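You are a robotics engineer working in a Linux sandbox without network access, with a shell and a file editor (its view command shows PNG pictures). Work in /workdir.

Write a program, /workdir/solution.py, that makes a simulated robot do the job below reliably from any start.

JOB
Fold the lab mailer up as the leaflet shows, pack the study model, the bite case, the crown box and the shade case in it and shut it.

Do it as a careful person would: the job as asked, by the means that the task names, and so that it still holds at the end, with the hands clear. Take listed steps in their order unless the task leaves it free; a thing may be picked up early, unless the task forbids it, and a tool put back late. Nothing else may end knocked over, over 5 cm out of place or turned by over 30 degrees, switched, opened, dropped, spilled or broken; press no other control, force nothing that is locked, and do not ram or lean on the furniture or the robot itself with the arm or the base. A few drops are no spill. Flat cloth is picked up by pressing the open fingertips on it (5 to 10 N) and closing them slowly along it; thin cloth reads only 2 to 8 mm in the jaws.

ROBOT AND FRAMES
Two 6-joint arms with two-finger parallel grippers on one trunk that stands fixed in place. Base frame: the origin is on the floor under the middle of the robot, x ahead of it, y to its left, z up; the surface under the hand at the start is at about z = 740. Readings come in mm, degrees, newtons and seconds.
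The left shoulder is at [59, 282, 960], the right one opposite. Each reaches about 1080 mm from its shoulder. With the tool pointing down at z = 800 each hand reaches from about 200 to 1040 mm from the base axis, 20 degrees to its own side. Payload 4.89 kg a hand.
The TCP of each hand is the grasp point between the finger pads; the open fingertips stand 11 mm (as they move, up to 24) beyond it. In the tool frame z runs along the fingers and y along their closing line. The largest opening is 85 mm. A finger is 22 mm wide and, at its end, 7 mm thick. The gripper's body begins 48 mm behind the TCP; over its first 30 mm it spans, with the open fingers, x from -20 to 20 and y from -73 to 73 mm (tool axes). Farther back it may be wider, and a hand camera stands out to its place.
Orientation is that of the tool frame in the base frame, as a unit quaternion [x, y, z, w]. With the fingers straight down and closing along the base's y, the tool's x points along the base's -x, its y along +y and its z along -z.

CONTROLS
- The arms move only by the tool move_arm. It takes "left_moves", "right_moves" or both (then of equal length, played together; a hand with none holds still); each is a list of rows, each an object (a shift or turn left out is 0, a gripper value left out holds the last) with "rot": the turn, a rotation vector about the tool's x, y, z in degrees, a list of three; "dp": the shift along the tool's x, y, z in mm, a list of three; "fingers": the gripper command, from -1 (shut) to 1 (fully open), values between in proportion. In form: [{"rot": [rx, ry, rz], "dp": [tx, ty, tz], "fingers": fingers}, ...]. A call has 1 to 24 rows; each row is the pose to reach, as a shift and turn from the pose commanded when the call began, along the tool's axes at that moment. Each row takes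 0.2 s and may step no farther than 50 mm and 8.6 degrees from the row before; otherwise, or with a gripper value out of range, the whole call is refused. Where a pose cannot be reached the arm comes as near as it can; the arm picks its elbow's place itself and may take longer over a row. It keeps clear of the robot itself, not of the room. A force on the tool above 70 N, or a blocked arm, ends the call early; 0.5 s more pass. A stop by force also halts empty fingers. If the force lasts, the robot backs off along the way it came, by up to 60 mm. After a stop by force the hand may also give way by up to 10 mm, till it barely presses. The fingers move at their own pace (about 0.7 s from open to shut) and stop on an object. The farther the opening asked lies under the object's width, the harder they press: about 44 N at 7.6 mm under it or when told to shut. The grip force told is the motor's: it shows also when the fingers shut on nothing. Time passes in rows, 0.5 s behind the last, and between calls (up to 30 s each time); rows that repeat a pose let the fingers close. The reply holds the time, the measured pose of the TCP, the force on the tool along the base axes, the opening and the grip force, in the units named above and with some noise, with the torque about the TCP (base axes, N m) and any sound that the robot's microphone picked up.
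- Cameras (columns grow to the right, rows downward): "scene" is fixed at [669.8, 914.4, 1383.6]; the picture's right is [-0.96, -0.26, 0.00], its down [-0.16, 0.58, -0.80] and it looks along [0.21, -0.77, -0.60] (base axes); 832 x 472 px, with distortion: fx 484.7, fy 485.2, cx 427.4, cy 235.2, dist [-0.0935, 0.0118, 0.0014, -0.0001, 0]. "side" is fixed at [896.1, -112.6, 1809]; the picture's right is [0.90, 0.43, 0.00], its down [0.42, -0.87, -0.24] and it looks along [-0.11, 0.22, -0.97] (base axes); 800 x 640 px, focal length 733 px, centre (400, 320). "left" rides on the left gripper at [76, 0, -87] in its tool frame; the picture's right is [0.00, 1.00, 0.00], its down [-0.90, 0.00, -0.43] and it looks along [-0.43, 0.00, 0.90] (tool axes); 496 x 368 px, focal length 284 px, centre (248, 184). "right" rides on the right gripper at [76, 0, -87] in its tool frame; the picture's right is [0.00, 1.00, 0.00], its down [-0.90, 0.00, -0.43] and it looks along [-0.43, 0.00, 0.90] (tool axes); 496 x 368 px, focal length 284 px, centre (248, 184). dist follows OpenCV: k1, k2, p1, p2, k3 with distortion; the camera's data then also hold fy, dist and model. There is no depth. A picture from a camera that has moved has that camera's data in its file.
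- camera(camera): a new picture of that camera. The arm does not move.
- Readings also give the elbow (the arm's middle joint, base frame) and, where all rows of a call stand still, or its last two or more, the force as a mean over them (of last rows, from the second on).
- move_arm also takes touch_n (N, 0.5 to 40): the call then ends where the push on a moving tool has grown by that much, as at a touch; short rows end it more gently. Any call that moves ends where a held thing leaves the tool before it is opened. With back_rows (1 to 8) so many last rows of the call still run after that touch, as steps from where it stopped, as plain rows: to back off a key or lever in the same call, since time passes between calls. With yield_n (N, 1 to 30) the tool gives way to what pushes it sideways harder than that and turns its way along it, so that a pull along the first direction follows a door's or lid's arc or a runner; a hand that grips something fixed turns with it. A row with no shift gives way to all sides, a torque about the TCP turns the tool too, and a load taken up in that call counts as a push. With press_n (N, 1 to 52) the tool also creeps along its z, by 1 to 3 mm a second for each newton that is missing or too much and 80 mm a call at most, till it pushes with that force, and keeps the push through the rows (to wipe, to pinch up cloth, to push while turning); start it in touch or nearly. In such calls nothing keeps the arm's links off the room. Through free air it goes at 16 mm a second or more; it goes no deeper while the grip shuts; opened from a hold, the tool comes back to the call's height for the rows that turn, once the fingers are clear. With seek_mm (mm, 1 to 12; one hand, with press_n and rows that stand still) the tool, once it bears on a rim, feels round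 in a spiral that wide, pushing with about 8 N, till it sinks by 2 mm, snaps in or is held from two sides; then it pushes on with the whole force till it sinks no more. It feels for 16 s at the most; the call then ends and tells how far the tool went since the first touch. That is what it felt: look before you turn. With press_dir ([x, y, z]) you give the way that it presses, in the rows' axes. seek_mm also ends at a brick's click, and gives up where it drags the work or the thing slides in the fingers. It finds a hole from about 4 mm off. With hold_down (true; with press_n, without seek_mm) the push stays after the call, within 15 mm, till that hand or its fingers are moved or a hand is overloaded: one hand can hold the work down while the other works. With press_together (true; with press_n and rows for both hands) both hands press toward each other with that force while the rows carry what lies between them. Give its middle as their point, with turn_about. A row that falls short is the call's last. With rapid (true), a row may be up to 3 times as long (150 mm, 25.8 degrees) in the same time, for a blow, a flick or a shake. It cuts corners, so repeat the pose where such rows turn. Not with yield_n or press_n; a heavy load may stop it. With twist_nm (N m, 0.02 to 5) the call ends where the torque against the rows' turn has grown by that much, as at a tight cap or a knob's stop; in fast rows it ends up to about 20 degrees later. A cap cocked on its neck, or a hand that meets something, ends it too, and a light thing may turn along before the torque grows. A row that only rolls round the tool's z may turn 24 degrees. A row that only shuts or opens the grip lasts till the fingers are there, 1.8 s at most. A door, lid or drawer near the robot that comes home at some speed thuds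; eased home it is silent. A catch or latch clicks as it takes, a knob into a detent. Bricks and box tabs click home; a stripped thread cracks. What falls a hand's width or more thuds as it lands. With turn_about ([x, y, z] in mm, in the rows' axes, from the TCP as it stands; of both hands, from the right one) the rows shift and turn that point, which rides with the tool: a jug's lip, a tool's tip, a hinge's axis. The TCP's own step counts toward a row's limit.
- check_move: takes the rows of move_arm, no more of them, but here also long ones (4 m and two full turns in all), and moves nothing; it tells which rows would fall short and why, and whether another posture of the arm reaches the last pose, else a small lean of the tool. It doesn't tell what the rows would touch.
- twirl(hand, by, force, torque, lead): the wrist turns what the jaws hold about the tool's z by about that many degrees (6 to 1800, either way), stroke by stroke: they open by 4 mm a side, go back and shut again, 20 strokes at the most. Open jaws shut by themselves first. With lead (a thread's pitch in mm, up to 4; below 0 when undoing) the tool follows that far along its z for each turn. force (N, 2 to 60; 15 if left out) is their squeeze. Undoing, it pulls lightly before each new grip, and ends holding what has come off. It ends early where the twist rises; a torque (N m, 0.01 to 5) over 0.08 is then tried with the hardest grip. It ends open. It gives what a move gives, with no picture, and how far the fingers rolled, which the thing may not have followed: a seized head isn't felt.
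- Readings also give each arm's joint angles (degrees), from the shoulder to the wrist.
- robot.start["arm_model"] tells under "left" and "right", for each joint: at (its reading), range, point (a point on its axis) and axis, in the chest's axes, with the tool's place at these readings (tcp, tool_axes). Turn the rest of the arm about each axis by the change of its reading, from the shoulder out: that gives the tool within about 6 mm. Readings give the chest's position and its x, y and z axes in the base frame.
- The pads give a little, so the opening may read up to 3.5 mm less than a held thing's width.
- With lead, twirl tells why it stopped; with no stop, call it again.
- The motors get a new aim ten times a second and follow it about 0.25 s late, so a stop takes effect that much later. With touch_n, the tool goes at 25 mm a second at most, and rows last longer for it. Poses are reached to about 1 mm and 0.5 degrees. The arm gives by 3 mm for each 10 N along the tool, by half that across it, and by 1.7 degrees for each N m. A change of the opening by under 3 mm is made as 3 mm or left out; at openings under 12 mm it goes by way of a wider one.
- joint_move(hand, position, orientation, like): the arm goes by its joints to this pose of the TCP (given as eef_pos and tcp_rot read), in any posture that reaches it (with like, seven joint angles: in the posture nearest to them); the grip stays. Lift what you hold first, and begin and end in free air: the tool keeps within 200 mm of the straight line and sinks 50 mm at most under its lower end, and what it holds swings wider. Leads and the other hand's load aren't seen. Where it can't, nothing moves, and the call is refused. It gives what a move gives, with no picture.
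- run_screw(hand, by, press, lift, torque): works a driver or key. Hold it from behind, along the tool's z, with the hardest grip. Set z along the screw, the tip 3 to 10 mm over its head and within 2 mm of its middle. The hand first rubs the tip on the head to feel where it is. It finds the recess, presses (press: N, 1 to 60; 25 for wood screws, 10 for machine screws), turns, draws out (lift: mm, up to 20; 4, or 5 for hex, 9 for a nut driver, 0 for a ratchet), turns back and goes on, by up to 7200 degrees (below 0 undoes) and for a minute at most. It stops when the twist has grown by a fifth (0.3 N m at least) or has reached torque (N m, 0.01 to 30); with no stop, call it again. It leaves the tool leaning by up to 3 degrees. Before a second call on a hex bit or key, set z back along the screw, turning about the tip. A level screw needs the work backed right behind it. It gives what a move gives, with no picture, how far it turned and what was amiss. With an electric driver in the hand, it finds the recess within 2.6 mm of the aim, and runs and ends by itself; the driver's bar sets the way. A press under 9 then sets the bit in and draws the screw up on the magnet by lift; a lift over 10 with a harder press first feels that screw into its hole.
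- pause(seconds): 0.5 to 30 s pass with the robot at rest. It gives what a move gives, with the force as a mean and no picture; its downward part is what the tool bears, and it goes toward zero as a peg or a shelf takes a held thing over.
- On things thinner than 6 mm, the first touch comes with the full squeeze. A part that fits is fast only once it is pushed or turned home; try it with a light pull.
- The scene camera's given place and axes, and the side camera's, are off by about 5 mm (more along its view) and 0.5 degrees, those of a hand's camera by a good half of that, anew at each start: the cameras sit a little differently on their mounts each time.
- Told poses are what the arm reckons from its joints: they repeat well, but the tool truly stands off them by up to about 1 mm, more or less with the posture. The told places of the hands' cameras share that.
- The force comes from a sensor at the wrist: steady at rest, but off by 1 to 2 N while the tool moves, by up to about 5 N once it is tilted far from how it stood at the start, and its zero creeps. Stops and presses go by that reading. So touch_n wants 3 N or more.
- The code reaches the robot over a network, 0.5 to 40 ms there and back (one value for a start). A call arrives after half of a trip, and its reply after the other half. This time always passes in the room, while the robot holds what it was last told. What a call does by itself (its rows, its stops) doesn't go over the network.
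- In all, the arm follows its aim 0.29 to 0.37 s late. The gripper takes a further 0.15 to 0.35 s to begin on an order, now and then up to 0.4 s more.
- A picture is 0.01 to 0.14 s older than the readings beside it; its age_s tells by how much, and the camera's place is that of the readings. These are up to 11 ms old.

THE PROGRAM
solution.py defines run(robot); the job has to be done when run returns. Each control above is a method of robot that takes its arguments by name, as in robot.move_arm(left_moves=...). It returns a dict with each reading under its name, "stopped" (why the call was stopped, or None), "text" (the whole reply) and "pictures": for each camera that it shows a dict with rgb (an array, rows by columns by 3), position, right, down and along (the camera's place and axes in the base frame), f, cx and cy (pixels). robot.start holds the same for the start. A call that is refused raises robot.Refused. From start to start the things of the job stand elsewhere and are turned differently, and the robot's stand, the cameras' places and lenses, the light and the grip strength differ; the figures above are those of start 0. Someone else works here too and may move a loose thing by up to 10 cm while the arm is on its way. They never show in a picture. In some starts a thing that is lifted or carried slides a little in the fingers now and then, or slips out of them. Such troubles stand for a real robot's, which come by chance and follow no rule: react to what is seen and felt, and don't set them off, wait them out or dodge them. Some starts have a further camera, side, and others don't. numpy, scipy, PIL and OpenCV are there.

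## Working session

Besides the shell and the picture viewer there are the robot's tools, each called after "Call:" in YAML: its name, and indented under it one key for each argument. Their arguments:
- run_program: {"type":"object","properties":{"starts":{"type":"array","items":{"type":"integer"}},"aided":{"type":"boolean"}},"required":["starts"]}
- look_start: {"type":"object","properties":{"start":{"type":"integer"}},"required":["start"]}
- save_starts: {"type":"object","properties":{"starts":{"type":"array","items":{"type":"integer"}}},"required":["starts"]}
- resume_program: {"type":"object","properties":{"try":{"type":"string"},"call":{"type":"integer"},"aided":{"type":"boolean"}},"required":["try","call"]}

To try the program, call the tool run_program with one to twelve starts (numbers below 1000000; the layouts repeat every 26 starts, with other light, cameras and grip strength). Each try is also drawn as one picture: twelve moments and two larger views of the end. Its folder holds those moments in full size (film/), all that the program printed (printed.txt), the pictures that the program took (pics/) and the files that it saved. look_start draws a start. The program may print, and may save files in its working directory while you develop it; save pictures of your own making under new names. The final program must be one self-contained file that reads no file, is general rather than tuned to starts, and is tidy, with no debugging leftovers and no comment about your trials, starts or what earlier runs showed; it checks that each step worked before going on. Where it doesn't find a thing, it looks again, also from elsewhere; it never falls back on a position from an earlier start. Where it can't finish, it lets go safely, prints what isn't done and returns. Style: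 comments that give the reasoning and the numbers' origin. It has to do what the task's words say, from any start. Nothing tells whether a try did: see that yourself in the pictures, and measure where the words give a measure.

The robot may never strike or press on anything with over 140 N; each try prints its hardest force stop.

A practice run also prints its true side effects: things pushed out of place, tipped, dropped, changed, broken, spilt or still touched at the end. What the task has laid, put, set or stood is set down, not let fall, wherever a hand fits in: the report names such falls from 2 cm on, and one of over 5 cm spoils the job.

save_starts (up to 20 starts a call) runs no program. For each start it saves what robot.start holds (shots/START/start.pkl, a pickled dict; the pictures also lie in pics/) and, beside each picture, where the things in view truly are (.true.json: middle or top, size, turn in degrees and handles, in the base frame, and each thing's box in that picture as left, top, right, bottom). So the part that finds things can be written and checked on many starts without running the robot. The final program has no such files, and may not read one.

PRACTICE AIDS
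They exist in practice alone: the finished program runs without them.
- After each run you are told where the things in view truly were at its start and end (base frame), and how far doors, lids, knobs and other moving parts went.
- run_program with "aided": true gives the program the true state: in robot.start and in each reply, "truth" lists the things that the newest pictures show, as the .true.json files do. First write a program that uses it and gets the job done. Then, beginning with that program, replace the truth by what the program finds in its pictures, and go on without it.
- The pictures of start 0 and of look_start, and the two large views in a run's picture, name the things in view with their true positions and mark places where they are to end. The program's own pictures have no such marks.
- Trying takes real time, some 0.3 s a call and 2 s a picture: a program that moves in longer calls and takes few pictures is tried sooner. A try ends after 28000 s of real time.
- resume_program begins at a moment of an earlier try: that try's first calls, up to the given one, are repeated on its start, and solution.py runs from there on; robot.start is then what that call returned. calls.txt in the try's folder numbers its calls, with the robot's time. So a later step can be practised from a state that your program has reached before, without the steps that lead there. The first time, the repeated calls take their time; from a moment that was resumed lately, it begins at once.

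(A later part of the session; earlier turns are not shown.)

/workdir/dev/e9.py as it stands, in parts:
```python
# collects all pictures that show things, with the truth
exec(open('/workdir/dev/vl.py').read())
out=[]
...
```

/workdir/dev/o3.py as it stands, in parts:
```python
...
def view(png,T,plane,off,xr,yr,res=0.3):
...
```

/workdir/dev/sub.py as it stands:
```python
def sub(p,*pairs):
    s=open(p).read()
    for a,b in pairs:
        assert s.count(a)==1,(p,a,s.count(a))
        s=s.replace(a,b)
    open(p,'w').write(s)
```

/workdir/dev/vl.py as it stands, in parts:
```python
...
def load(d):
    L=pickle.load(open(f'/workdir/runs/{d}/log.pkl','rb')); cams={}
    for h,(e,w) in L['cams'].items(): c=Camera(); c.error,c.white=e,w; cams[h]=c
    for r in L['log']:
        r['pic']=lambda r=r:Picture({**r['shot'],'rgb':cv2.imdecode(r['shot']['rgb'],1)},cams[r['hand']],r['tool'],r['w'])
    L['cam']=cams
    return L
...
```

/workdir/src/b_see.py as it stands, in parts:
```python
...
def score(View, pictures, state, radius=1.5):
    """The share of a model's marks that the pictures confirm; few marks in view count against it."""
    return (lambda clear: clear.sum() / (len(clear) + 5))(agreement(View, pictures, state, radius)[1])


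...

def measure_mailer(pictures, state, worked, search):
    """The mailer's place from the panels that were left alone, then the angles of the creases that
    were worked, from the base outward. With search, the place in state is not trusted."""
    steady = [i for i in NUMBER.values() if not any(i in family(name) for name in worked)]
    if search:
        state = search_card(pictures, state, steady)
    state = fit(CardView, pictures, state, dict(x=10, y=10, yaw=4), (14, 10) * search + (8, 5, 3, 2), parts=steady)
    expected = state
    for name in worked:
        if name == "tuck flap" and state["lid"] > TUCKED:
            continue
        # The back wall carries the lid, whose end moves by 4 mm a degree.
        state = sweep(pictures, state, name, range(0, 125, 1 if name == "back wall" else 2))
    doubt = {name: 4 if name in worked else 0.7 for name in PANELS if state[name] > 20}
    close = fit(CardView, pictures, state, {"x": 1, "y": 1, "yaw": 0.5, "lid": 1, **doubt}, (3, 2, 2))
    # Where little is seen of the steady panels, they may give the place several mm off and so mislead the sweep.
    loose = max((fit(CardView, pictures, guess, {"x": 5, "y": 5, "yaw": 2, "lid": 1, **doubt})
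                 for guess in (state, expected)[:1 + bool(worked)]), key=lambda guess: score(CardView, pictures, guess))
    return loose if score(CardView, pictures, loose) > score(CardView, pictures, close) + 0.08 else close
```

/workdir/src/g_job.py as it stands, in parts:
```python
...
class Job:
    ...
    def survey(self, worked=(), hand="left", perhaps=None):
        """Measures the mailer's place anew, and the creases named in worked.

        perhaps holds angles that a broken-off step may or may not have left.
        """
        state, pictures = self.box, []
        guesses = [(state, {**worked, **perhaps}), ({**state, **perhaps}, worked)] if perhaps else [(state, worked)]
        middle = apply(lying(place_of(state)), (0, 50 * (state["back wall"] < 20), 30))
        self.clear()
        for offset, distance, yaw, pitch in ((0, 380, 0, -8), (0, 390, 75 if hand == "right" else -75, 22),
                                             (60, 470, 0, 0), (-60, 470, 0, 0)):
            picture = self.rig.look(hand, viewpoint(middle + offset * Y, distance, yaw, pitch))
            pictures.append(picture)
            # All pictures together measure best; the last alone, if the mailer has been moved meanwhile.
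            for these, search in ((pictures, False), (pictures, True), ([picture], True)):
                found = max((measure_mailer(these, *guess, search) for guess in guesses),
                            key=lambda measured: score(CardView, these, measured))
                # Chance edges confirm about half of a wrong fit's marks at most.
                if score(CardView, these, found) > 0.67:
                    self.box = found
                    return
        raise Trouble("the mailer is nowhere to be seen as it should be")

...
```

```bash
cd /workdir && ls runs | tail -70 | tr '\n' ' '; echo; ls runs/*/log.pkl | tail -40 | tr '\n' ' '; echo; cat runs/04*/trace.txt runs/05*/trace.txt | grep -o 'survey x[0-9] q=[0-9.]*' | sort | uniq -c; cat dev/vl.py
```

```text
043_start110 043_start111 043_start112 043_start113 043_start114 043_start115 043_start116 043_start117 043_start118 043_start119 043_start120 044_start109 045_start109 046_start109 047_start121 047_start122 047_start123 047_start124 047_start125 047_start126 047_start127 047_start128 047_start129 047_start130 047_start131 047_start132 048_start133 048_start134 048_start135 048_start136 048_start137 048_start138 048_start139 048_start140 048_start141 048_start142 048_start143 048_start144 049_start140 050_start140 051_start140 052_start140 053_start140 054_start145 054_start146 054_start147 054_start148 054_start149 054_start150 054_start151 054_start152 054_start153 054_start154 054_start155 054_start156 055_start157 055_start158 055_start159 055_start160 055_start161 055_start162 055_start163 055_start164 055_start165 055_start166 055_start167 055_start168 056_start159 057_start159 058_start159 
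runs/040_start12/log.pkl runs/040_start20/log.pkl runs/040_start3/log.pkl runs/041_start100/log.pkl runs/041_start101/log.pkl runs/041_start102/log.pkl runs/041_start103/log.pkl runs/041_start104/log.pkl runs/041_start105/log.pkl runs/042_start102/log.pkl runs/042_start103/log.pkl runs/042_start104/log.pkl runs/042_start106/log.pkl runs/042_start107/log.pkl runs/042_start108/log.pkl runs/043_start109/log.pkl runs/043_start110/log.pkl runs/043_start111/log.pkl runs/043_start112/log.pkl runs/043_start113/log.pkl runs/043_start114/log.pkl runs/043_start115/log.pkl runs/043_start116/log.pkl runs/043_start117/log.pkl runs/043_start118/log.pkl runs/043_start119/log.pkl runs/043_start120/log.pkl runs/047_start121/log.pkl runs/047_start122/log.pkl runs/047_start123/log.pkl runs/047_start124/log.pkl runs/047_start125/log.pkl runs/047_start126/log.pkl runs/047_start127/log.pkl runs/047_start128/log.pkl runs/047_start129/log.pkl runs/047_start130/log.pkl runs/047_start131/log.pkl runs/047_start132/log.pkl runs/058_start159/log.pkl 
      2 survey x1 q=0.67
      3 survey x1 q=0.71
      7 survey x1 q=0.72
     12 survey x1 q=0.73
     19 survey x1 q=0.74
     23 survey x1 q=0.75
     12 survey x1 q=0.76
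     16 survey x1 q=0.77
     22 survey x1 q=0.78
     17 survey x1 q=0.79
     19 survey x1 q=0.80
     19 survey x1 q=0.81
     16 survey x1 q=0.82
     12 survey x1 q=0.83
     16 survey x1 q=0.84
     15 survey x1 q=0.85
     10 survey x1 q=0.86
      9 survey x1 q=0.87
     12 survey x1 q=0.88
      7 survey x1 q=0.89
     12 survey x1 q=0.90
     26 survey x1 q=0.91
     30 survey x1 q=0.92
     28 survey x1 q=0.93
     24 survey x1 q=0.94
     18 survey x1 q=0.95
     33 survey x1 q=0.96
     57 survey x1 q=0.97
     44 survey x1 q=0.98
      2 survey x2 q=0.70
      1 survey x2 q=0.71
      1 survey x2 q=0.74
      1 survey x2 q=0.93
      1 survey x4 q=0.73
# offline harness for the logs of dev/dbg.py
import glob,pickle,sys,time
for f in sorted(glob.glob('/workdir/src/*.py')): exec(compile(open(f).read(),f,'exec'))
np.set_printoptions(precision=1,suppress=True,linewidth=200)
def load(d):
    L=pickle.load(open(f'/workdir/runs/{d}/log.pkl','rb')); cams={}
    for h,(e,w) in L['cams'].items(): c=Camera(); c.error,c.white=e,w; cams[h]=c
    for r in L['log']:
        r['pic']=lambda r=r:Picture({**r['shot'],'rgb':cv2.imdecode(r['shot']['rgb'],1)},cams[r['hand']],r['tool'],r['w'])
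    L['cam']=cams
    return L
def tbox(r):
    t=r['truth']; m=t['lab mailer']
    return dict(FLAT,x=m['centre'][0],y=m['centre'][1],yaw=m['yaw'],**{n:t['lab mailer '+n]['now'] for n in PANELS if 'lab mailer '+n in t})
def tthing(r,n):
    m=r['truth'][n]; return dict(name=n,x=m['centre'][0],y=m['centre'][1],z=m['centre'][2]-THINGS[n].size[2]/2,yaw=m['yaw'],swell=0,box=r['box'])
def draw(p,View=None,state=None,k=2,radius=1.5,text=''):
    im=cv2.resize(np.clip(p.rgb*215,0,255).astype('u1')[...,::-1].copy(),None,fx=k,fy=k,interpolation=cv2.INTER_CUBIC)
    for st in (state if isinstance(state,list) else [state] if state else []):
        v=View(p,st); px,off,cl=find_rims(v,st,radius)
        for q,c in zip(px,cl): cv2.circle(im,tuple(((q+.5)*k-.5).round().astype(int)),1,(0,255,0) if c>.5 else (0,0,255),-1)
    cv2.putText(im,text,(4,16),0,0.55,(0,255,255),1)
    return im
def save(ims,cols=2):
    ims=list(ims)
    while len(ims)%cols: ims.append(np.zeros_like(ims[0]))
    cv2.imwrite('/workdir/v/a.png',np.vstack([np.hstack(ims[k:k+cols]) for k in range(0,len(ims),cols)]))
def models():
    for d,i,tag,shot,tool,w,cam,t,box in pickle.load(open('/tmp/sm.pkl','rb')):
        c=Camera(); c.error,c.white=cam
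        yield f'{d}:{i}{tag[0]}',Picture({**shot,'rgb':cv2.imdecode(shot['rgb'],1)},c,tool,w),t,box
```

```bash
cd /workdir && cat > /tmp/reg.py <<'E'
exec(open('/workdir/dev/vl.py').read())
import re as _re, os
old=open('/tmp/src_054/b_see.py').read(); old=old[old.index('def measure_mailer'):].replace('def measure_mailer','def old_measure')
exec(old)
ds=sorted(os.path.basename(os.path.dirname(f)) for f in glob.glob('/workdir/runs/04[1237]*/log.pkl'))[int(sys.argv[1])::2]
n=0
for d in ds:
    L=load(d)
    for r in L['log']:
        if r['tag']=='survey' and r['worked']:
            p=r['pic'](); a=old_measure([p],r['box'],r['worked'],False); b=measure_mailer([p],r['box'],r['worked'],False); n+=1
            if max(abs(a[k]-b[k]) for k in a)>.01:
                print(d,r['n'],r['worked'],round(score(CardView,[p],a),2),round(score(CardView,[p],b),2),{k:(round(a[k]),round(b[k])) for k in a if abs(a[k]-b[k])>1.5},flush=True)
print(n)
E
(timeout 560 python /tmp/reg.py 0 > /tmp/reg0.txt 2>&1 &  timeout 560 python /tmp/reg.py 1 > /tmp/reg1.txt 2>&1; wait); cat /tmp/reg0.txt /tmp/reg1.txt
```

```text
043_start117 177 ['back wall', 'front wall', 'left outer wall'] 0.75 0.91 {'back wall': (119, 89)}
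131
043_start110 174 ['back wall', 'front wall', 'left outer wall'] 0.78 0.92 {'back wall': (105, 88)}
043_start114 372 ['lid'] 0.69 0.7 {}
043_start120 160 ['back wall', 'front wall', 'left outer wall'] 0.77 0.91 {'back wall': (105, 89)}
143
```

```bash
cd /workdir && grep -n 'crown\|CB' runs/058_start159/trace.txt | cut -c1-420 | sed 's/BW=.*| F/| F/' | head -60; cat runs/058_start159/printed.txt | tail -30
```

```text
152:* [179] find x2 crown box [ 773.6 -174.7   23.7] 746.0 box [352.6 119.1] (36, 36, 20) rp [0 0] err [-0.4  0.3  0. ] -1 tilt 0
159:[186] t=735 pick:1312  [659. 179. -91.] | F [-0.4 -0.3 -0.3] [0.6 0.1 0.1] w 85.1 36.5 17.5 CB[ 774. -175.  756.]/0 tcp [ 772.3 -175.8  775.2]
161:[188] t=736 carry_thing:1354 touch [659. 179. -91.] | F [-0.7 -0.3 -0.2] [ 0.7  0.1 -0.8] w 85.1 30.7 0.0 CB[ 769. -165.  757.]/5 tcp [ 772.6 -175.8  815.4]
162:[189] t=738 let_go:1641  [659. 179. -91.] | F [-0.6 -0.2 -0.2] [ 0.9  0.1 -0.5] w 85.1 30.7 0.0 CB[ 770. -167.  756.]/0 tcp [ 769.5 -176.8  845.4]
172:* [202] find x4 crown box [ 770.  -167.4   18.8] 746.224176667816 box [345.4 115.3] (36, 36, 20) rp [-1.2  0.3] err [ 0.  -0.2  0.2] -1 tilt 0
179:[209] t=768 pick:1312  [659. 179. -91.] | F [-0.4  0.2  0. ] [ 0.9 -0.2  0.2] w 85.1 36.0 17.4 CB[ 771. -168.  756.]/0 tcp [ 769.1 -167.5  775.6]
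180:[211] t=769 carry_thing:1354  [659. 179. -91.] | F [-0.5 -0.2 -0.1] [ 1.  -0.2 -0.5] w 85.1 36.0 17.1 CB[ 770. -167.  796.]/0 tcp [ 768.3 -166.8  815.9]
181:[212] t=773 carry_thing:1356  [659. 179. -91.] | F [ 0.  -0.2 -0.2] [ 0.7 -0.1 -0.3] w 85.1 45.1 0.2 BC[639. 102. 771.]/90 CB[642.  96. 812.]/11 tcp [639.1  92.3 850.8]
197:* [236] find x9 crown box [641.9  95.   -5.1] 801.3861334814744 box [ 84.2 -15.6] (36, 36, 20) rp [-9.   3.8] err [ 0.7  0.5 -0.8] -3 tilt 11
203:[242] t=823 pick:1312  [659. 179. -91.] | F [-0.3  0.2 -0.1] [ 0.5  0.  -0.1] w 85.1 36.0 17.3 BC[639. 102. 771.]/90 CB[642.  97. 813.]/9 tcp [642.2  99.9 831.5]
204:[244] t=825 carry_thing:1354  [659. 179. -91.] | F [-0.5  0.2 -0.1] [ 0.3 -0.2 -0.8] w 85.1 36.0 17.6 BC[639. 102. 771.]/90 CB[645. 103. 852.]/9 tcp [645.5 105.9 871. ]
205:[245] t=826 carry_thing:1356  [659. 179. -91.] | F [-0.4 -0.2  0.1] [-0.1  0.1 -0.4] w 85.1 36.0 17.5 CB[642. 179. 832.]/4 tcp [640.9 179.4 851. ]
206:[247] t=828 carry_thing:1362  [659. 179. -91.] | F [-0.5  0.  -0.2] [ 0.2 -0.5 -0.4] w 85.1 36.0 17.4 CB[636. 141. 816.]/7 tcp [634.4 143.1 834.5]
207:[248] t=829 set_down:1331  [659. 179. -91.] | F [ 0.1 -0.1 -0.2] [-2.4  0.  14.3] w 85.1 36.0 17.4 BC[639. 103. 771.]/91 CB[636. 142. 794.]/8 tcp [634.5 143.8 813.2]
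209:[250] t=831 set_down:1335  [659. 179. -91.] | F [-0.1  0.3 -0.4] [ 0.2  0.  -0.3] w 85.1 41.3 0.0 BC[639. 102. 771.]/90 CB[636. 141. 753.]/0 tcp [634.9 143.3 813.4]
218:* [259] find x1 crown box [636.6 141.   -3.9] 742.8 box [ 38.3 -21.6] (36, 36, 20) rp [0 0] err [ 0.6 -0.  -0.2] 0 tilt 0
247:[293] t=893 drag_box:893  [658. 179. -90.] | F [-0.6  0.2  0.2] [-1.6 -2.7  7.1] w 85.1 2.9 31.5 SM[675. 217. 756.]/0 BC[638. 102. 771.]/90 CB[635. 141. 753.]/0 tcp [600.5 133.2 804. ]
248:[294] t=895 drag_box:896  [662. 228. -90.] | F [-0.7  0.4  0.2] [ 0.  -1.2  0.4] w 85.1 2.9 31.7 SM[679. 266. 756.]/0 BC[642. 151. 771.]/90 CB[639. 190. 753.]/0 tcp [604.5 182.  804. ]
278:[328] t=945 drag_box:893  [660. 228. -90.] | F [0.  0.8 0.2] [ 0.7 -0.6  0. ] w 85.1 3.2 31.1 SM[677. 266. 756.]/0 BC[640. 151. 771.]/90 CB[637. 190. 753.]/0 tcp [602.5 181.9 804.7]
279:[329] t=947 drag_box:896  [660. 296. -90.] | F [0.  0.6 0.1] [ 0.4 -0.7 -0.1] w 85.1 2.9 31.6 SM[678. 335. 756.]/0 BC[641. 219. 771.]/90 CB[638. 258. 753.]/0 tcp [603.4 249.9 804.6]
280:[330] t=949 drag_box:897  [660. 296. -90.] | F [ 0.2  0.6 -0.1] [ 0.6 -0.7 -0.2] w 85.1 36.0 0.0 BC[641. 219. 771.]/90 CB[638. 258. 753.]/0 tcp [603.4 249.9 804.7]
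Looking again: TEST drop at [ 29.2 -31.8 106.4].
Looking again: the study model is not squarely between the fingers.
Looking again: TEST drop at [225.1  95.7  76.4].
Looking again: TEST drop at [ 87.5 -22.1 111.4].
Looking again: the hand has no room at the bite case.
Looking again: the hand has no room at the bite case.
Looking again: the hand has no room at the bite case.
Looking again: the hand has no room at the bite case.
Looking again: the arm stopped in row 3 (right hand): the held thing left the tool; the commanded pose is now the measured one.
Looking again: TEST drop at [ 87.5 -19.2 111. ].
Looking again: TEST drop at [235.2  28.2  71.9].
Looking again: the shade case may have been moved.
Looking again: TEST drop at [ 87.5 -18.7 109.9].
```

```bash
cd /workdir && python - <<'E'
exec(open('dev/sub.py').read())
sub('src/g_job.py',
('''                # Chance edges confirm about half of a wrong fit's marks at most.
                if score(CardView, these, found) > 0.67:
''','''                # Chance edges confirm about half of a wrong fit's marks; a near thing calls for a second view.
                if score(CardView, these, found) > (0.67 if pictures[1:] else 0.72):
'''))
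E
./mk.sh && awk 'length>120' solution.py; python -m pyflakes solution.py 2>/dev/null; cat src/d_slide.py src/e_fold.py; cp solution.py dev/final_059.txt; rm -rf /tmp/src_059; cp -r src /tmp/src_059
```

```text
# ------------------------------------------------- bringing the blank to the edge
# Nothing gets under flat card on a bare top, so the blank is folded where it hangs over the table's
# front edge. A finger that presses on it slips, as the table grips it just as well; so two shut
# fingertips stand on the table in opposite nooks of its outline and carry it between them.

# Where a fingertip, 13 by 22 mm at the card's height, touches both rims of a nook.
NOOKS = {"front": (147.7 + 7, -58.2 - 11), "back": (147.7 + 7, 58.2 + 11), "tuck": (82.8 + 6.5, 227 + 11)}
# Pairs of (nook, side) for the left and the right hand.
CAGES = [(("front", s), (other, -s))[::k] for other in ("back", "tuck") for s in SIDE for k in (1, -1)]
# This pair only pushes toward the robot, but it stays on the table to the last and squares the blank up.
PUSHER = (("back", -1), ("back", 1))


def nook(name, s, play=0):
    x, y = NOOKS[name]
    return np.array([s * (x + play), y + np.sign(y) * play, 0])


def placed(places, points):
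    """Points of the blank (n x 2) when it lies at the places (... x 3), as x + iy."""
    x, y, yaw = np.split(places, 3, axis=-1)
    return x + 1j * y + np.exp(1j * np.radians(yaw)) * (points[:, :2] @ (1, 1j))


def plan_route(start, goal, edge, tray):
    """A way for the blank in up to three legs, as a list of (places, cage)."""
    rim = RIM_PLACE[RIM_CREASE < 0][::7]
    tips = np.array([nook(*corner, 3) for cage in CAGES for corner in cage])
    shoulders = np.array(list(SHOULDERS.values()))

    def over(excess):
        return np.maximum(excess, 0)

    def off_tray(z):
        z = (z - complex(*tray[:2])) * np.exp(-1j * np.radians(tray[2]))
        return np.maximum(abs(z.real) - tray[3], abs(z.imag) - tray[4])

    def rate(routes):
        """Each route's cost, and its best cage for each leg."""
        places = routes[:, :-1, None] + np.diff(routes, axis=1)[:, :, None] * np.linspace(0, 1, 9)[:, None]
        card = placed(places, rim)
        way = abs(np.diff(card, axis=2))
        # The blank goes a short way, keeps off the tray and the back of the table, where other
        # things stand, and has its weight (58 mm behind the base's middle) well on the top.
        cost = 0.1 * way.sum(2).max(-1).sum(1) + 20 * over(margin - off_tray(card).min((1, 2, 3)))
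        cost += 0.1 * (way * over(card.real[:, :, 1:] - edge - 400)).sum((1, 2)).max(-1)
        cost += 20 * over(edge + 45 - placed(places, 58 * Y[None]).real.min((1, 2, 3)))
        cost += 2 * over(edge - 100 - card.real.min((1, 2, 3)))
        # The fingertips stay within reach, off the tray and clear of the other arm, and one that
        # has left the top doesn't run back against its edge.
        finger = placed(places, tips).reshape(*places.shape[:3], -1, 2)
        arm, other = finger - shoulders, finger[..., ::-1] - shoulders
        gap = abs(other - np.clip((other / arm).real, 0, 1) * arm)
        bad = over(abs(arm) - 890) + over(210 - gap) + over(35 - off_tray(finger)) + over(finger.real - edge - 390)
        back = over(np.diff(finger.real, axis=2)) * (finger.real[:, :, :-1] < edge + 18)
        leg = 10 * (bad.max(2) + back.sum(2)).sum(-1)
        change = 60 * (1 - np.eye(len(CAGES)))
        total = leg[:, 0, :, None, None] + leg[:, 1, None, :, None] + leg[:, 2, None, None] + change[..., None] + change
        choice = np.unravel_index(total.reshape(len(routes), -1).argmin(1), total.shape[1:])
        return cost + total.min((1, 2, 3)), np.transpose(choice)

    # The two places on the way are found by a random search that narrows round the best routes.
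    margin = min(25, off_tray(placed(start, rim)).min())
    random, best = np.random.default_rng(0), np.linspace(start, goal, 4)[None]
    for i in range(30):
        trials = best[random.integers(len(best), size=250)]
        trials[:, 1:3] += random.normal(size=(250, 2, 3)) * (70, 70, 35) * 0.88 ** i
        routes = np.concatenate([best, trials])
        cost, cages = rate(routes)
        best = routes[np.argsort(cost)[:20]]
    cages = cages[cost.argmin()]
    cuts = [0, *np.flatnonzero(np.diff(cages)) + 1, 3]
    return [(best[0, i:j + 1], CAGES[cages[i]]) for i, j in zip(cuts, cuts[1:])]


def carry_blank(rig, confirm, places, cage):
    """Takes the blank through the places. Here and below, confirm() is a last look before the first touch."""
    rig.frame = np.eye(4)
    middle = lying((places[0] + places[-1]) / 2)
    # Each camera faces its own shoulder, so that the wrists keep within their range.
    turns = [axes(-UP, Y * np.sign(apply(np.linalg.inv(middle), (SHOULDERS[hand].real, SHOULDERS[hand].imag, 0))[1]
                                   - nook(*corner)[1])) for hand, corner in zip(HANDS, cage)]

    def both(*steps):
        return {hand: [(lying(place) @ tip(nook(*corner, play) + z * UP, R), 0) for place, play, z in steps]
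                for hand, corner, R in zip(HANDS, cage, turns)}

    # A fingertip that floats rides up on the card; aimed 1.5 mm into the table it bears on it with 3 N.
    low, play = -1.5, 0 if cage == PUSHER else 1.5
    rig.go(both((places[0], 9, 70)), hold=2)
    confirm()
    rig.go(both((places[0], 9, 12)))
    rig.go(both((places[0], 9, low)), step=4, hold=2)
    rig.go(both((places[0], play, low)), step=4)
    for a, b in zip(places, places[1:]):
        rig.go(both(*[(p, play, low) for p in np.linspace(a, b, int(abs(b - a)[2] / 3) + 2)[1:]]), step=10)
    rig.go(both((places[-1], play, low), (places[-1], play + 4, 0), (places[-1], play + 4, 60)), step=20)


def drag_box(rig, confirm, box, goal):
    """Pinches the front wall, beside its notch, and slides the box to another place."""
    grip = panel_frames(box)[NUMBER["front wall"]] @ tip((45, -96, 0), axes(Y, X))
    moved = lying(goal) @ np.linalg.inv(lying(place_of(box))) @ grip
    rig.frame = np.eye(4)
    rig.go({"right": (shift(grip, 90 * UP), 36)}, hold=2)
    confirm()
    rig.go({"right": shift(grip, 25 * UP)})
    rig.feel({"right": grip})
    rig.go({"right": 0}, hold=2)
    if not rig.holds("right"):
        raise Trouble("the front wall is not between the fingers")
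    rig.go({"right": moved}, step=12, hold=1)
    rig.go({"right": 36}, hold=1)
    rig.go({"right": shift(rig.at("right"), 50 * UP)})


# ------------------------------------------------------------------- folding
# All of this is in the box frame. A crease springs back to 0.6 of the angle it was held at for a
# while (0.53 after a brief fold), so each panel is taken far past the place where it is to stand.
# The paths follow from the blank's measures above. The wrist's angles change along them so that
# the hand's body and its camera clear the table, the standing panels and the other hand.

# Corners of the shut fingers, seen from their tips: 22 by 9 mm at the end, with a thicker backing
# from 6.5 mm on and the links from 38 mm on.
FINGERS = np.array([(i * x, j * y, -back) for back in range(46) for i in (1, -1) for j in (1, -1)
                    for x, y in ((11, 4.4), (7.5, np.interp(back, [0, 6.5, 8.5], [4.4, 10, 12])), (17, 13))
                    if x < 17 or back >= 38])


def hands(s):
    """The hand on side s, and the other."""
    return SIDE[s], SIDE[-s]


def from_side(s, pitch, lean=0):
    """Fingers that come from side s and point down by pitch; lean swings the wrist to the front."""
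    return turn(X, lean) @ axes([-s * cos(pitch), 0, -sin(pitch)], -Y)


def from_front(pitch, yaw):
    """Fingers that come from the front and the right, with the camera hanging below the table's edge."""
    return turn(UP, yaw) @ axes([0, cos(pitch), -sin(pitch)], -UP)


def from_above(s, lean=0, tilt=0):
    """Fingers that point down and close along y; the wrist leans to the front and tilts to side s."""
    return turn(X, lean) @ axes([-s * sin(tilt), 0, -cos(tilt)], s * X)


def swing(a, flat, toward):
    """For a panel turned by a from the direction flat toward another: the way along it, and its outer normal."""
    return cos(a) * flat + sin(a) * toward, sin(a) * flat - cos(a) * toward


def ride(point, normal, outward, depth, R):
    """The shut fingers' pose when they just touch a panel's face with their tips over a point of it.

    The panel ends depth beyond that point in the direction outward, so only that much of them counts.
    """
    corners = FINGERS @ R.T
    corners = corners[corners @ outward <= depth]
    return tip(point + normal * (HALF_CARD - (corners @ normal).min()), R)


def standing(x, y, z, R):
    """The shut fingers' pose with their tips over (x, y) and their lowest corner at z."""
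    return tip([x, y, z - (FINGERS @ R[2]).min()], R)


def hold_base(rig, hand, x, y, R):
    """Holds the base down with 35 N, of which friction makes more than any crease's push."""
    T = standing(x, y, 5.5, R)
    rig.go({hand: [(shift(T, (114 - T[2, 3]) * UP), 0), shift(T, 15 * UP), T]})
    rig.press(hand, 35)


def behind_back_wall(a):
    """The left finger starts far out on the lid, where the lever is long, and ends on the wall for the over-fold."""
    along, normal = swing(a, Y, UP)
    x, lever = np.interp(a, [85, 115], [-66, -48]), np.interp(a, [20, 85, 115, 132], [188, 182, 80, 56])
    R = from_side(-1, np.interp(a, [30, 80], [37, 55]), np.interp(a, [40, 80, 115, 135], [0, -22, -10, 0]))
    return ride([x, 56.5, HALF_CARD] + lever * along, normal, -X, 16.5, R)


def fold_back_wall(rig, confirm, edge):
    """The right hand tips the blank over the table's edge (at y = edge), so that the left gets under the lid."""
    def seesaw(a):
        lever = 102 + edge
        return tip([25, edge - lever * cos(a), 3 - lever * sin(a)], from_front(29, 22), (11, 0, 24))

    under = tip([-66, 244, 7], from_side(-1, 37))
    rig.go({"left": (shift(under, [-45, 0, 70]), 0), "right": (shift(seesaw(0), 60 * UP), 0)}, hold=2)
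    confirm()
    rig.go({"left": shift(under, -45 * X), "right": shift(seesaw(0), 4 * UP)})
    rig.go({"right": [seesaw(a) for a in span(0, 13, 2)]}, hold=2)
    rig.go({"left": under}, step=15)
    rig.go({"right": [seesaw(a) for a in span(13, -7, 3)]})
    # The holder lies low and rolled to one side, to let the wall and the lid pass over it. It bears
    # 28 mm inside the table's edge, which gives it more than twice the crease's moment.
    holder = standing(-40, -1, 5.5, from_front(29, 22) @ turn(UP, 30))
    rig.go({"right": [shift(holder, [0, -30, 30]), shift(holder, 12 * UP), holder]}, step=20)
    rig.press("right", 35)
    rig.go({"left": [behind_back_wall(a) for a in [*span(14, 70, 6), *span(75, 146, 5)]]}, hold=2)
    rig.wait(15)
    rig.go({"left": [behind_back_wall(a) for a in span(146, 70, 10)] + [shift(behind_back_wall(70), -60 * X)]})


def fold_front_wall(rig, confirm):
    def behind(a):
        along, normal = swing(a, -Y, UP)
        R = from_front(np.interp(a, [70, 135], [28, 45]), np.interp(a, [0, 40], [28, 25]))
        return ride([-24, -56.5, HALF_CARD] + 48 * along, normal, along, 13, R)

    before = shift(behind(-5), [18, -26, 0])
    rig.go({"left": (tip([-126, -80, 170], from_side(-1, 55)), 0), "right": (shift(before, 70 * UP), 0)}, hold=2)
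    confirm()
    hold_base(rig, "left", 14, 12, from_side(-1, 44))
    rig.go({"right": shift(before, 25 * UP)})
    rig.feel({"right": [before, behind(-5)]})
    rig.go({"right": [behind(a) for a in span(-5, 149, 7)]}, hold=2)
    rig.wait(15)
    rig.go({"right": [behind(a) for a in span(149, 70, 12)] + [shift(behind(70), [0, -30, 40])]})


def fold_ear(rig, s, t):
    """Folds the ear on side s of the back (t = 1) or front (t = -1) wall right over, against the wall's inside."""
    upward, outside = swing(85, t * Y, UP)

    def behind(a):
        along, normal = swing(a, s * X, -outside)
        r = np.interp(a, [60, 90, 130], [42, 38, 42])
        lean = np.interp(a, [0, 90, 170], [-15, 12, 26] if t > 0 else [15, 0, -24])
        R = from_side(s, np.interp(a, [40, 100, 170], [47, 56, 72]), lean)
        T = ride([s * 95, t * 56.5, HALF_CARD] + r * along + 13 * upward, normal, along, 53.5 - r, R)
        return shift(T, UP * max(0, standing(0, 0, 7, R)[2, 3] - T[2, 3]))

    hand, start = SIDE[s], shift(behind(0), t * 26 * Y)
    rig.go({hand: [shift(start, [s * 45, 0, 45]), shift(start, [s * 28, 0, 8]), start]})
    rig.go({hand: [behind(a) for a in [*span(0, 90, 9), *span(98, 168 if t > 0 else 163, 8)]]}, hold=3)
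    rig.wait(2)
    rig.go({hand: [behind(a) for a in span(160, 70, 14)] + [shift(behind(70), [s * 40, 0, 50])]})


def fold_ears(rig, confirm, s):
    near, far = hands(s)
    rig.go({near: (tip([s * 190, -60, 130], from_side(s, 55)), 0),
            far: (tip([-s * 60, -20, 110], from_side(-s, 88, 10)), 0)}, hold=2)
    confirm()
    hold_base(rig, far, -s * 35, 5, from_side(-s, 82, 10))
    fold_ear(rig, s, 1)
    fold_ear(rig, s, -1)


def raise_walls(rig, start):
    """Folding the ears lets the walls sag, and the first side wall only rolls over ears that stand within
    9 degrees of square. Open fingertips in the dip between the left ears' rims press both walls up again.
    The back one, which carries the lid, also needs a push from behind."""
    def on_ears(a, height, slack):
        along, normal = swing(a, Y, UP)
        _, y, z = [0, 56.5, HALF_CARD] + 48.3 * along - 44 * normal
        return spread([-99, 0, z + height], from_above(-1, 5, 12), 2 * y - 3 + slack)

    rig.go({"left": [shift(rig.at("left"), 40 * UP), on_ears(start, 40, 4), on_ears(start, 6, 4)]})
    rig.go({"left": on_ears(start, -2, 4)}, step=4, hold=1)
    rig.go({"left": [on_ears(a, np.interp(a, [70, 90], [-2, -3]), np.interp(a, [70, 90], [4, -2]))
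                     for a in span(start, 90, 2)]}, hold=3)
    round_wing = [(tip([-195, -10, 130], from_side(-1, 55)), 0), shift(behind_back_wall(start - 6), -130 * X)]
    rig.go({"left": [on_ears(90, 50, 0), shift(on_ears(90, 70, 0)[0], -95 * X), *round_wing]})
    rig.go({"left": [behind_back_wall(a) for a in span(start - 6, 93, 3)]}, hold=3)
    rig.go({"left": [behind_back_wall(a) for a in span(93, start - 6, 8)] + round_wing[::-1]})


def roll_side(rig, confirm, s, box):
    """Stands a side wall up, rolls its inner half over the ears and presses it down until its tabs click."""
    near, far = hands(s)

    def under(a):
        # The finger starts at the front, where the flap hangs over the table's edge.
        along, normal = swing(a, s * X, UP)
        r = np.interp(a, [25, 90], [114, 106])
        pitch, lean = np.interp(a, [20, 90], [35, 25]), np.interp(a, [30, 90], [0, 9])
        R = turn(UP, np.interp(a, [5, 40], [-s * 12, 0])) @ from_side(s, pitch, lean)
        return ride([s * 98.3, np.interp(a, [15, 70], [-44, 0]), HALF_CARD] + r * along, normal, along, 127 - r, R)

    def one_jaw(which, point, pitch, opening):
        """The waypoint with the tip of the inner (which = 1) or outer (-1) finger at (x, z) = point."""
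        jaw = (0, which * s * opening / 2, reach(opening))
        return tip([s * point[0], 0, point[1]], from_side(s, pitch, 9), jaw), opening

    def over(b):
        along, normal = swing(b, UP, -X)
        return one_jaw(1, ([98.3, 0, 62.4] + 45 * along + 3 * normal)[::2], np.interp(b, [0, 60], [25, 48]), 52)

    def astride(z, opening, t=1):
        """The outer finger stays behind the outer wall. At t = 1 the leaning hand's palm meets the roll's top."""
        return spread([s * (100.5 - max(opening, 11) / 2), 42 * t, z], from_side(s, 90, 9 + 30 * t), opening)

    rig.go({near: (tip([s * 190, -60, 130], from_side(s, 55)), 0),
            far: (tip([-s * 60, 0, 110], from_side(-s, 88, 14)), 0)}, hold=2)
    confirm()
    # The holder stands between the working hand's room and the far side's ears, or its roll.
    hold_base(rig, far, 2 - s * 35, 20, from_side(-s, 83, 17))
    if box[f"{near} wall top"] + box[f"{near} inner wall"] > 70:
        # A wall that is curled already, but has not caught, is gathered from above.
        rig.go({near: [one_jaw(-1, (118, z), 90, 60) for z in (130, 90)]})
        rig.feel({near: one_jaw(-1, (118, 48), 90, 60)})
    else:
        if near == "left" and box["left outer wall"] < 20:
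            raise_walls(rig, min(70, box["back wall"] - 2, box["front wall"] - 2))
        beside = shift(under(-4), s * 35 * X)
        rig.go({near: [(shift(beside, 90 * UP), 0), shift(beside, 25 * UP)]})
        rig.feel({near: [beside, under(-4)]})
        rig.go({near: [under(a) for a in span(-4, 94, 6)]})
        # The jaws open without letting the wall go: the inner finger then bends the flap in, while
        # the outer one comes down behind the outer wall.
        rig.go({near: [one_jaw(1, (100, 107.4), 25, opening) for opening in span(4, 52, 8)]}, hold=2)
        rig.go({near: [over(b) for b in span(0, 60, 7)]})
        rig.go({near: [one_jaw(-1, (100.5, 48), pitch, 52) for pitch in span(50, 90, 6)]})
    rig.go({near: [one_jaw(-1, (100.5, 48 - 18 * t), 90, 52 - 16 * t) for t in span(0, 1, 0.25)]}, step=6)
    rig.go({near: [astride(30 - 11 * t, 36 - 8 * t, t) for t in span(0, 1, 0.2)]})
    clicks = rig.clicks
    for _ in range(5):
        # The palm makes room for the rising roll, but stands still before the jaws grip it: a pull
        # on the wall would lever the base up against the holder.
        rig.go({near: [astride(min(19 + 14 * t, 26), 28 - 26 * t) for t in np.linspace(0, 1, 7)]}, hold=3)
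        rig.go({near: astride(17, 6)}, step=6)
        rig.press(near, 42, stay=False)
        rig.go({near: astride(25, 6)}, step=6)
        if rig.clicks > clicks:
            break
        rig.go({near: astride(19, 28)}, hold=2)
    # A roll that has not caught would jam in half-open jaws.
    rig.go({near: 60}, hold=1)
    rig.go({near: shift(rig.at(near), 70 * UP)})
    if rig.clicks == clicks:
        raise Trouble("the side wall's tabs have not caught")


# The top of the upright back wall, and the lengths of lid and tuck flap.
LID_CREASE, LID, TUCK = np.array([0, 56.5, 62.3]), 109.6, 55.7


def on_lid(a, along):
    """A point on the outside of the lid when it has shut by a."""
    way, normal = swing(a, UP, -Y)
    return LID_CREASE + along * way + HALF_CARD * normal


def on_tuck(a, t, along):
    """A point on the outside of the tuck flap, which is bent by t."""
    way, normal = swing(a + t, UP, -Y)
    return LID_CREASE + LID * swing(a, UP, -Y)[0] + along * way + HALF_CARD * normal


def fold_wing(rig, s):
    """Sweeps a wing in with the back finger of the open jaws and pinches it flat on the lid. Returns the way out."""
    def front_jaw(x, y, opening):
        return spread([s * x, y + opening / 2, 128], from_above(s, 0, 76), opening)

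    def behind(a):
        r, gap = np.interp(a, [60, 120], [38, 42]), np.interp(a, [0, 50, 90, 120], [13.4, 6, 2, -1])
        return front_jaw(87 + r * cos(a) + HALF_CARD * sin(a), 56.5 - r * sin(a) + gap, 54)

    hand = SIDE[s]
    rig.go({hand: [front_jaw(200, -30, 54), front_jaw(200, 85, 54), front_jaw(125, 85, 54)]})
    rig.go({hand: [behind(a) for a in span(-5, 124, 8)]})
    rig.go({hand: [front_jaw(62, 22 + 31 * t, 54 - 48 * t) for t in span(0, 1, 0.2)] + [0]}, hold=3)
    return [front_jaw(x, 22, 62) for x in (62, 120, 180)]


def fold_lid_flaps(rig, confirm, box):
    """Wings and tuck flap. One hand always pinches the lid, since the box is too light to stand a push up there."""
    R = from_above(-1)

    def behind(t):
        return spread(on_tuck(0, t, 40) + [20, -25, 0], R, 50)

    y = 56.5 - 28 * sin(box["tuck flap"])
    rig.go({"left": [spread([-130, 0, 270], R, 70), spread([20, y, 270], R, 70)],
            "right": spread([200, -40, 170], from_above(1, 0, 50), 54)}, hold=2)
    confirm()
    rig.go({"left": [tip([20, y, 185], R), tip([20, 56.5, 160], R)]})
    rig.go({"left": 0}, hold=2)
    if not rig.holds("left"):
        raise Trouble("the lid is not between the fingers")
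    right_out = fold_wing(rig, 1)
    rig.go({"left": 50}, hold=1)
    rig.go({"left": spread([20, 56.5, 212], R, 50)})
    rig.go({"left": [behind(t) for t in span(0, 108, 9)]}, hold=2)
    rig.go({"left": [behind(t) for t in span(108, 48, 20)]
            + [spread([20, -10, 260], R, 50), spread([-200, -30, 240], from_above(-1, 0, 40), 54)]})
    left_out = fold_wing(rig, -1)
    rig.wait(2)
    rig.go({"left": 62, "right": 62}, hold=2)
    rig.go({"left": left_out, "right": right_out})


def ease_lid(rig, box):
    """Bends the lid's crease so that it rests at about 30 degrees, where the jaws can span lid and tuck flap."""
    def push(a):
        along, normal = swing(a, UP, -Y)
        return ride(LID_CREASE + 92 * along, normal, along, 19, from_above(-1))

    def lift(a, offset=0):
        """The front finger's pad lies against the end of the tuck flap."""
        R = from_above(-1, np.interp(a, [0, 55], [15, 40]))
        return tip(on_tuck(a, box["tuck flap"], TUCK) + offset, R, (0, -35, reach(70) - 18)), 70

    if box["lid"] < 38:
        rig.go({"left": [push(a) for a in span(-10, 62, 6)]}, hold=2)
        way_out = [push(a) for a in span(62, 26, 12)]
    else:
        rig.go({"left": [lift(box["lid"], (0, -35, 80)), lift(box["lid"], (0, -30, 0))]})
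        rig.go({"left": [lift(a) for a in span(box["lid"], 0, 5)]}, step=15, hold=3)
        way_out = [*(lift(a) for a in span(0, 40, 8)), lift(40, (0, -30, 0)), lift(40, (0, -30, 70))]
    rig.go({"left": [*way_out, spread([0, 0, 205], from_above(-1), 64)]})


def tuck_in(rig):
    """Spans lid and tuck flap, squeezes the flap in and lowers its end behind the front wall."""
    def span_both(a, t, on_flap, on_top, slack=0):
        """Front finger on the flap and back finger on the lid, each that far from the crease between them."""
        back = on_lid(a, LID - on_top)
        across = back - on_tuck(a, t, on_flap)
        opening = np.linalg.norm(across) + slack
        lean = np.degrees(np.arctan2(across[2], across[1]))
        return spread(back - unit(across) * opening / 2, from_above(-1, lean), opening)

    # The back finger sets the lid's angle first, so that the front one lands on the flap and not before its end.
    first, opening = span_both(30, 35, 44, 16)
    rig.go({"left": [(shift(first, [0, 15, 25]), opening), first, *(span_both(37, t, 44, 16) for t in (35, 48, 60))]},
           step=10)
    # The flap must be bent before the lid passes 60 degrees, or its end lands on the front wall.
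    # It lags 12 degrees behind the fingertips, which are aimed further by as much.
    rig.go({"left": [span_both(37 + 15 * k, 60 + 63 * k, 44 - 4 * k, 16 + 20 * k) for k in span(0, 1, 0.1)]}, hold=2)
    rig.go({"left": [span_both(a, 123, np.interp(a, [55, 68], [40, 28]), np.interp(a, [55, 65], [36, 40]))
                     for a in span(52, 68, 2)]}, hold=1)
    rig.go({"left": span_both(68, 123, 28, 40, 22)}, hold=1)


def shut_lid(rig, confirm, box):
    """The right hand holds the box down by its side wall. The left tucks the flap in and presses the lid home."""
    def on_roll(x, z):
        # At this slope the fingers' upper corners clear the passing lid by 2 mm, and the forearm the table by 20.
        return tip([x, -14, z], axes([-cos(17), 0, -sin(17)], UP), (-11, 0, reach(48))), 48

    def back_jaw(a, height=0):
        R = from_above(-1, np.interp(a, [68, 86], [18, 6]))
        return spread(on_lid(a, np.interp(a, [68, 86], [70, 80])) - 31 * R[:, 1] + height * UP, R, 62)

    rig.go({"right": spread([175, 10, 150], from_side(1, 25), 48),
            "left": spread([-180, 20, 260], from_above(-1, 0, 30), 0)}, hold=2)
    confirm()
    rig.go({"right": [on_roll(150, 110), on_roll(97, 85), on_roll(97, 67)],
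            "left": spread([0, 90, 240], from_above(-1), 0)})
    rig.press("right", 25)
    if box["lid"] <= TUCKED:
        ease_lid(rig, box)
        tuck_in(rig)
    else:
        rig.go({"left": [back_jaw(70, height) for height in (80, 20, 10)]})
    rig.go({"left": [back_jaw(a) for a in span(70, 87, 3)]}, hold=1)
    rig.press("left", 12, stay=False)
    rig.wait(10)
    rig.go({"left": shift(rig.at("left"), 40 * UP)}, step=6)
    rig.go({"left": shift(rig.at("left"), [-100, 0, 100])})
    rig.go({"right": shift(rig.at("right"), [60, 0, 60])})
```

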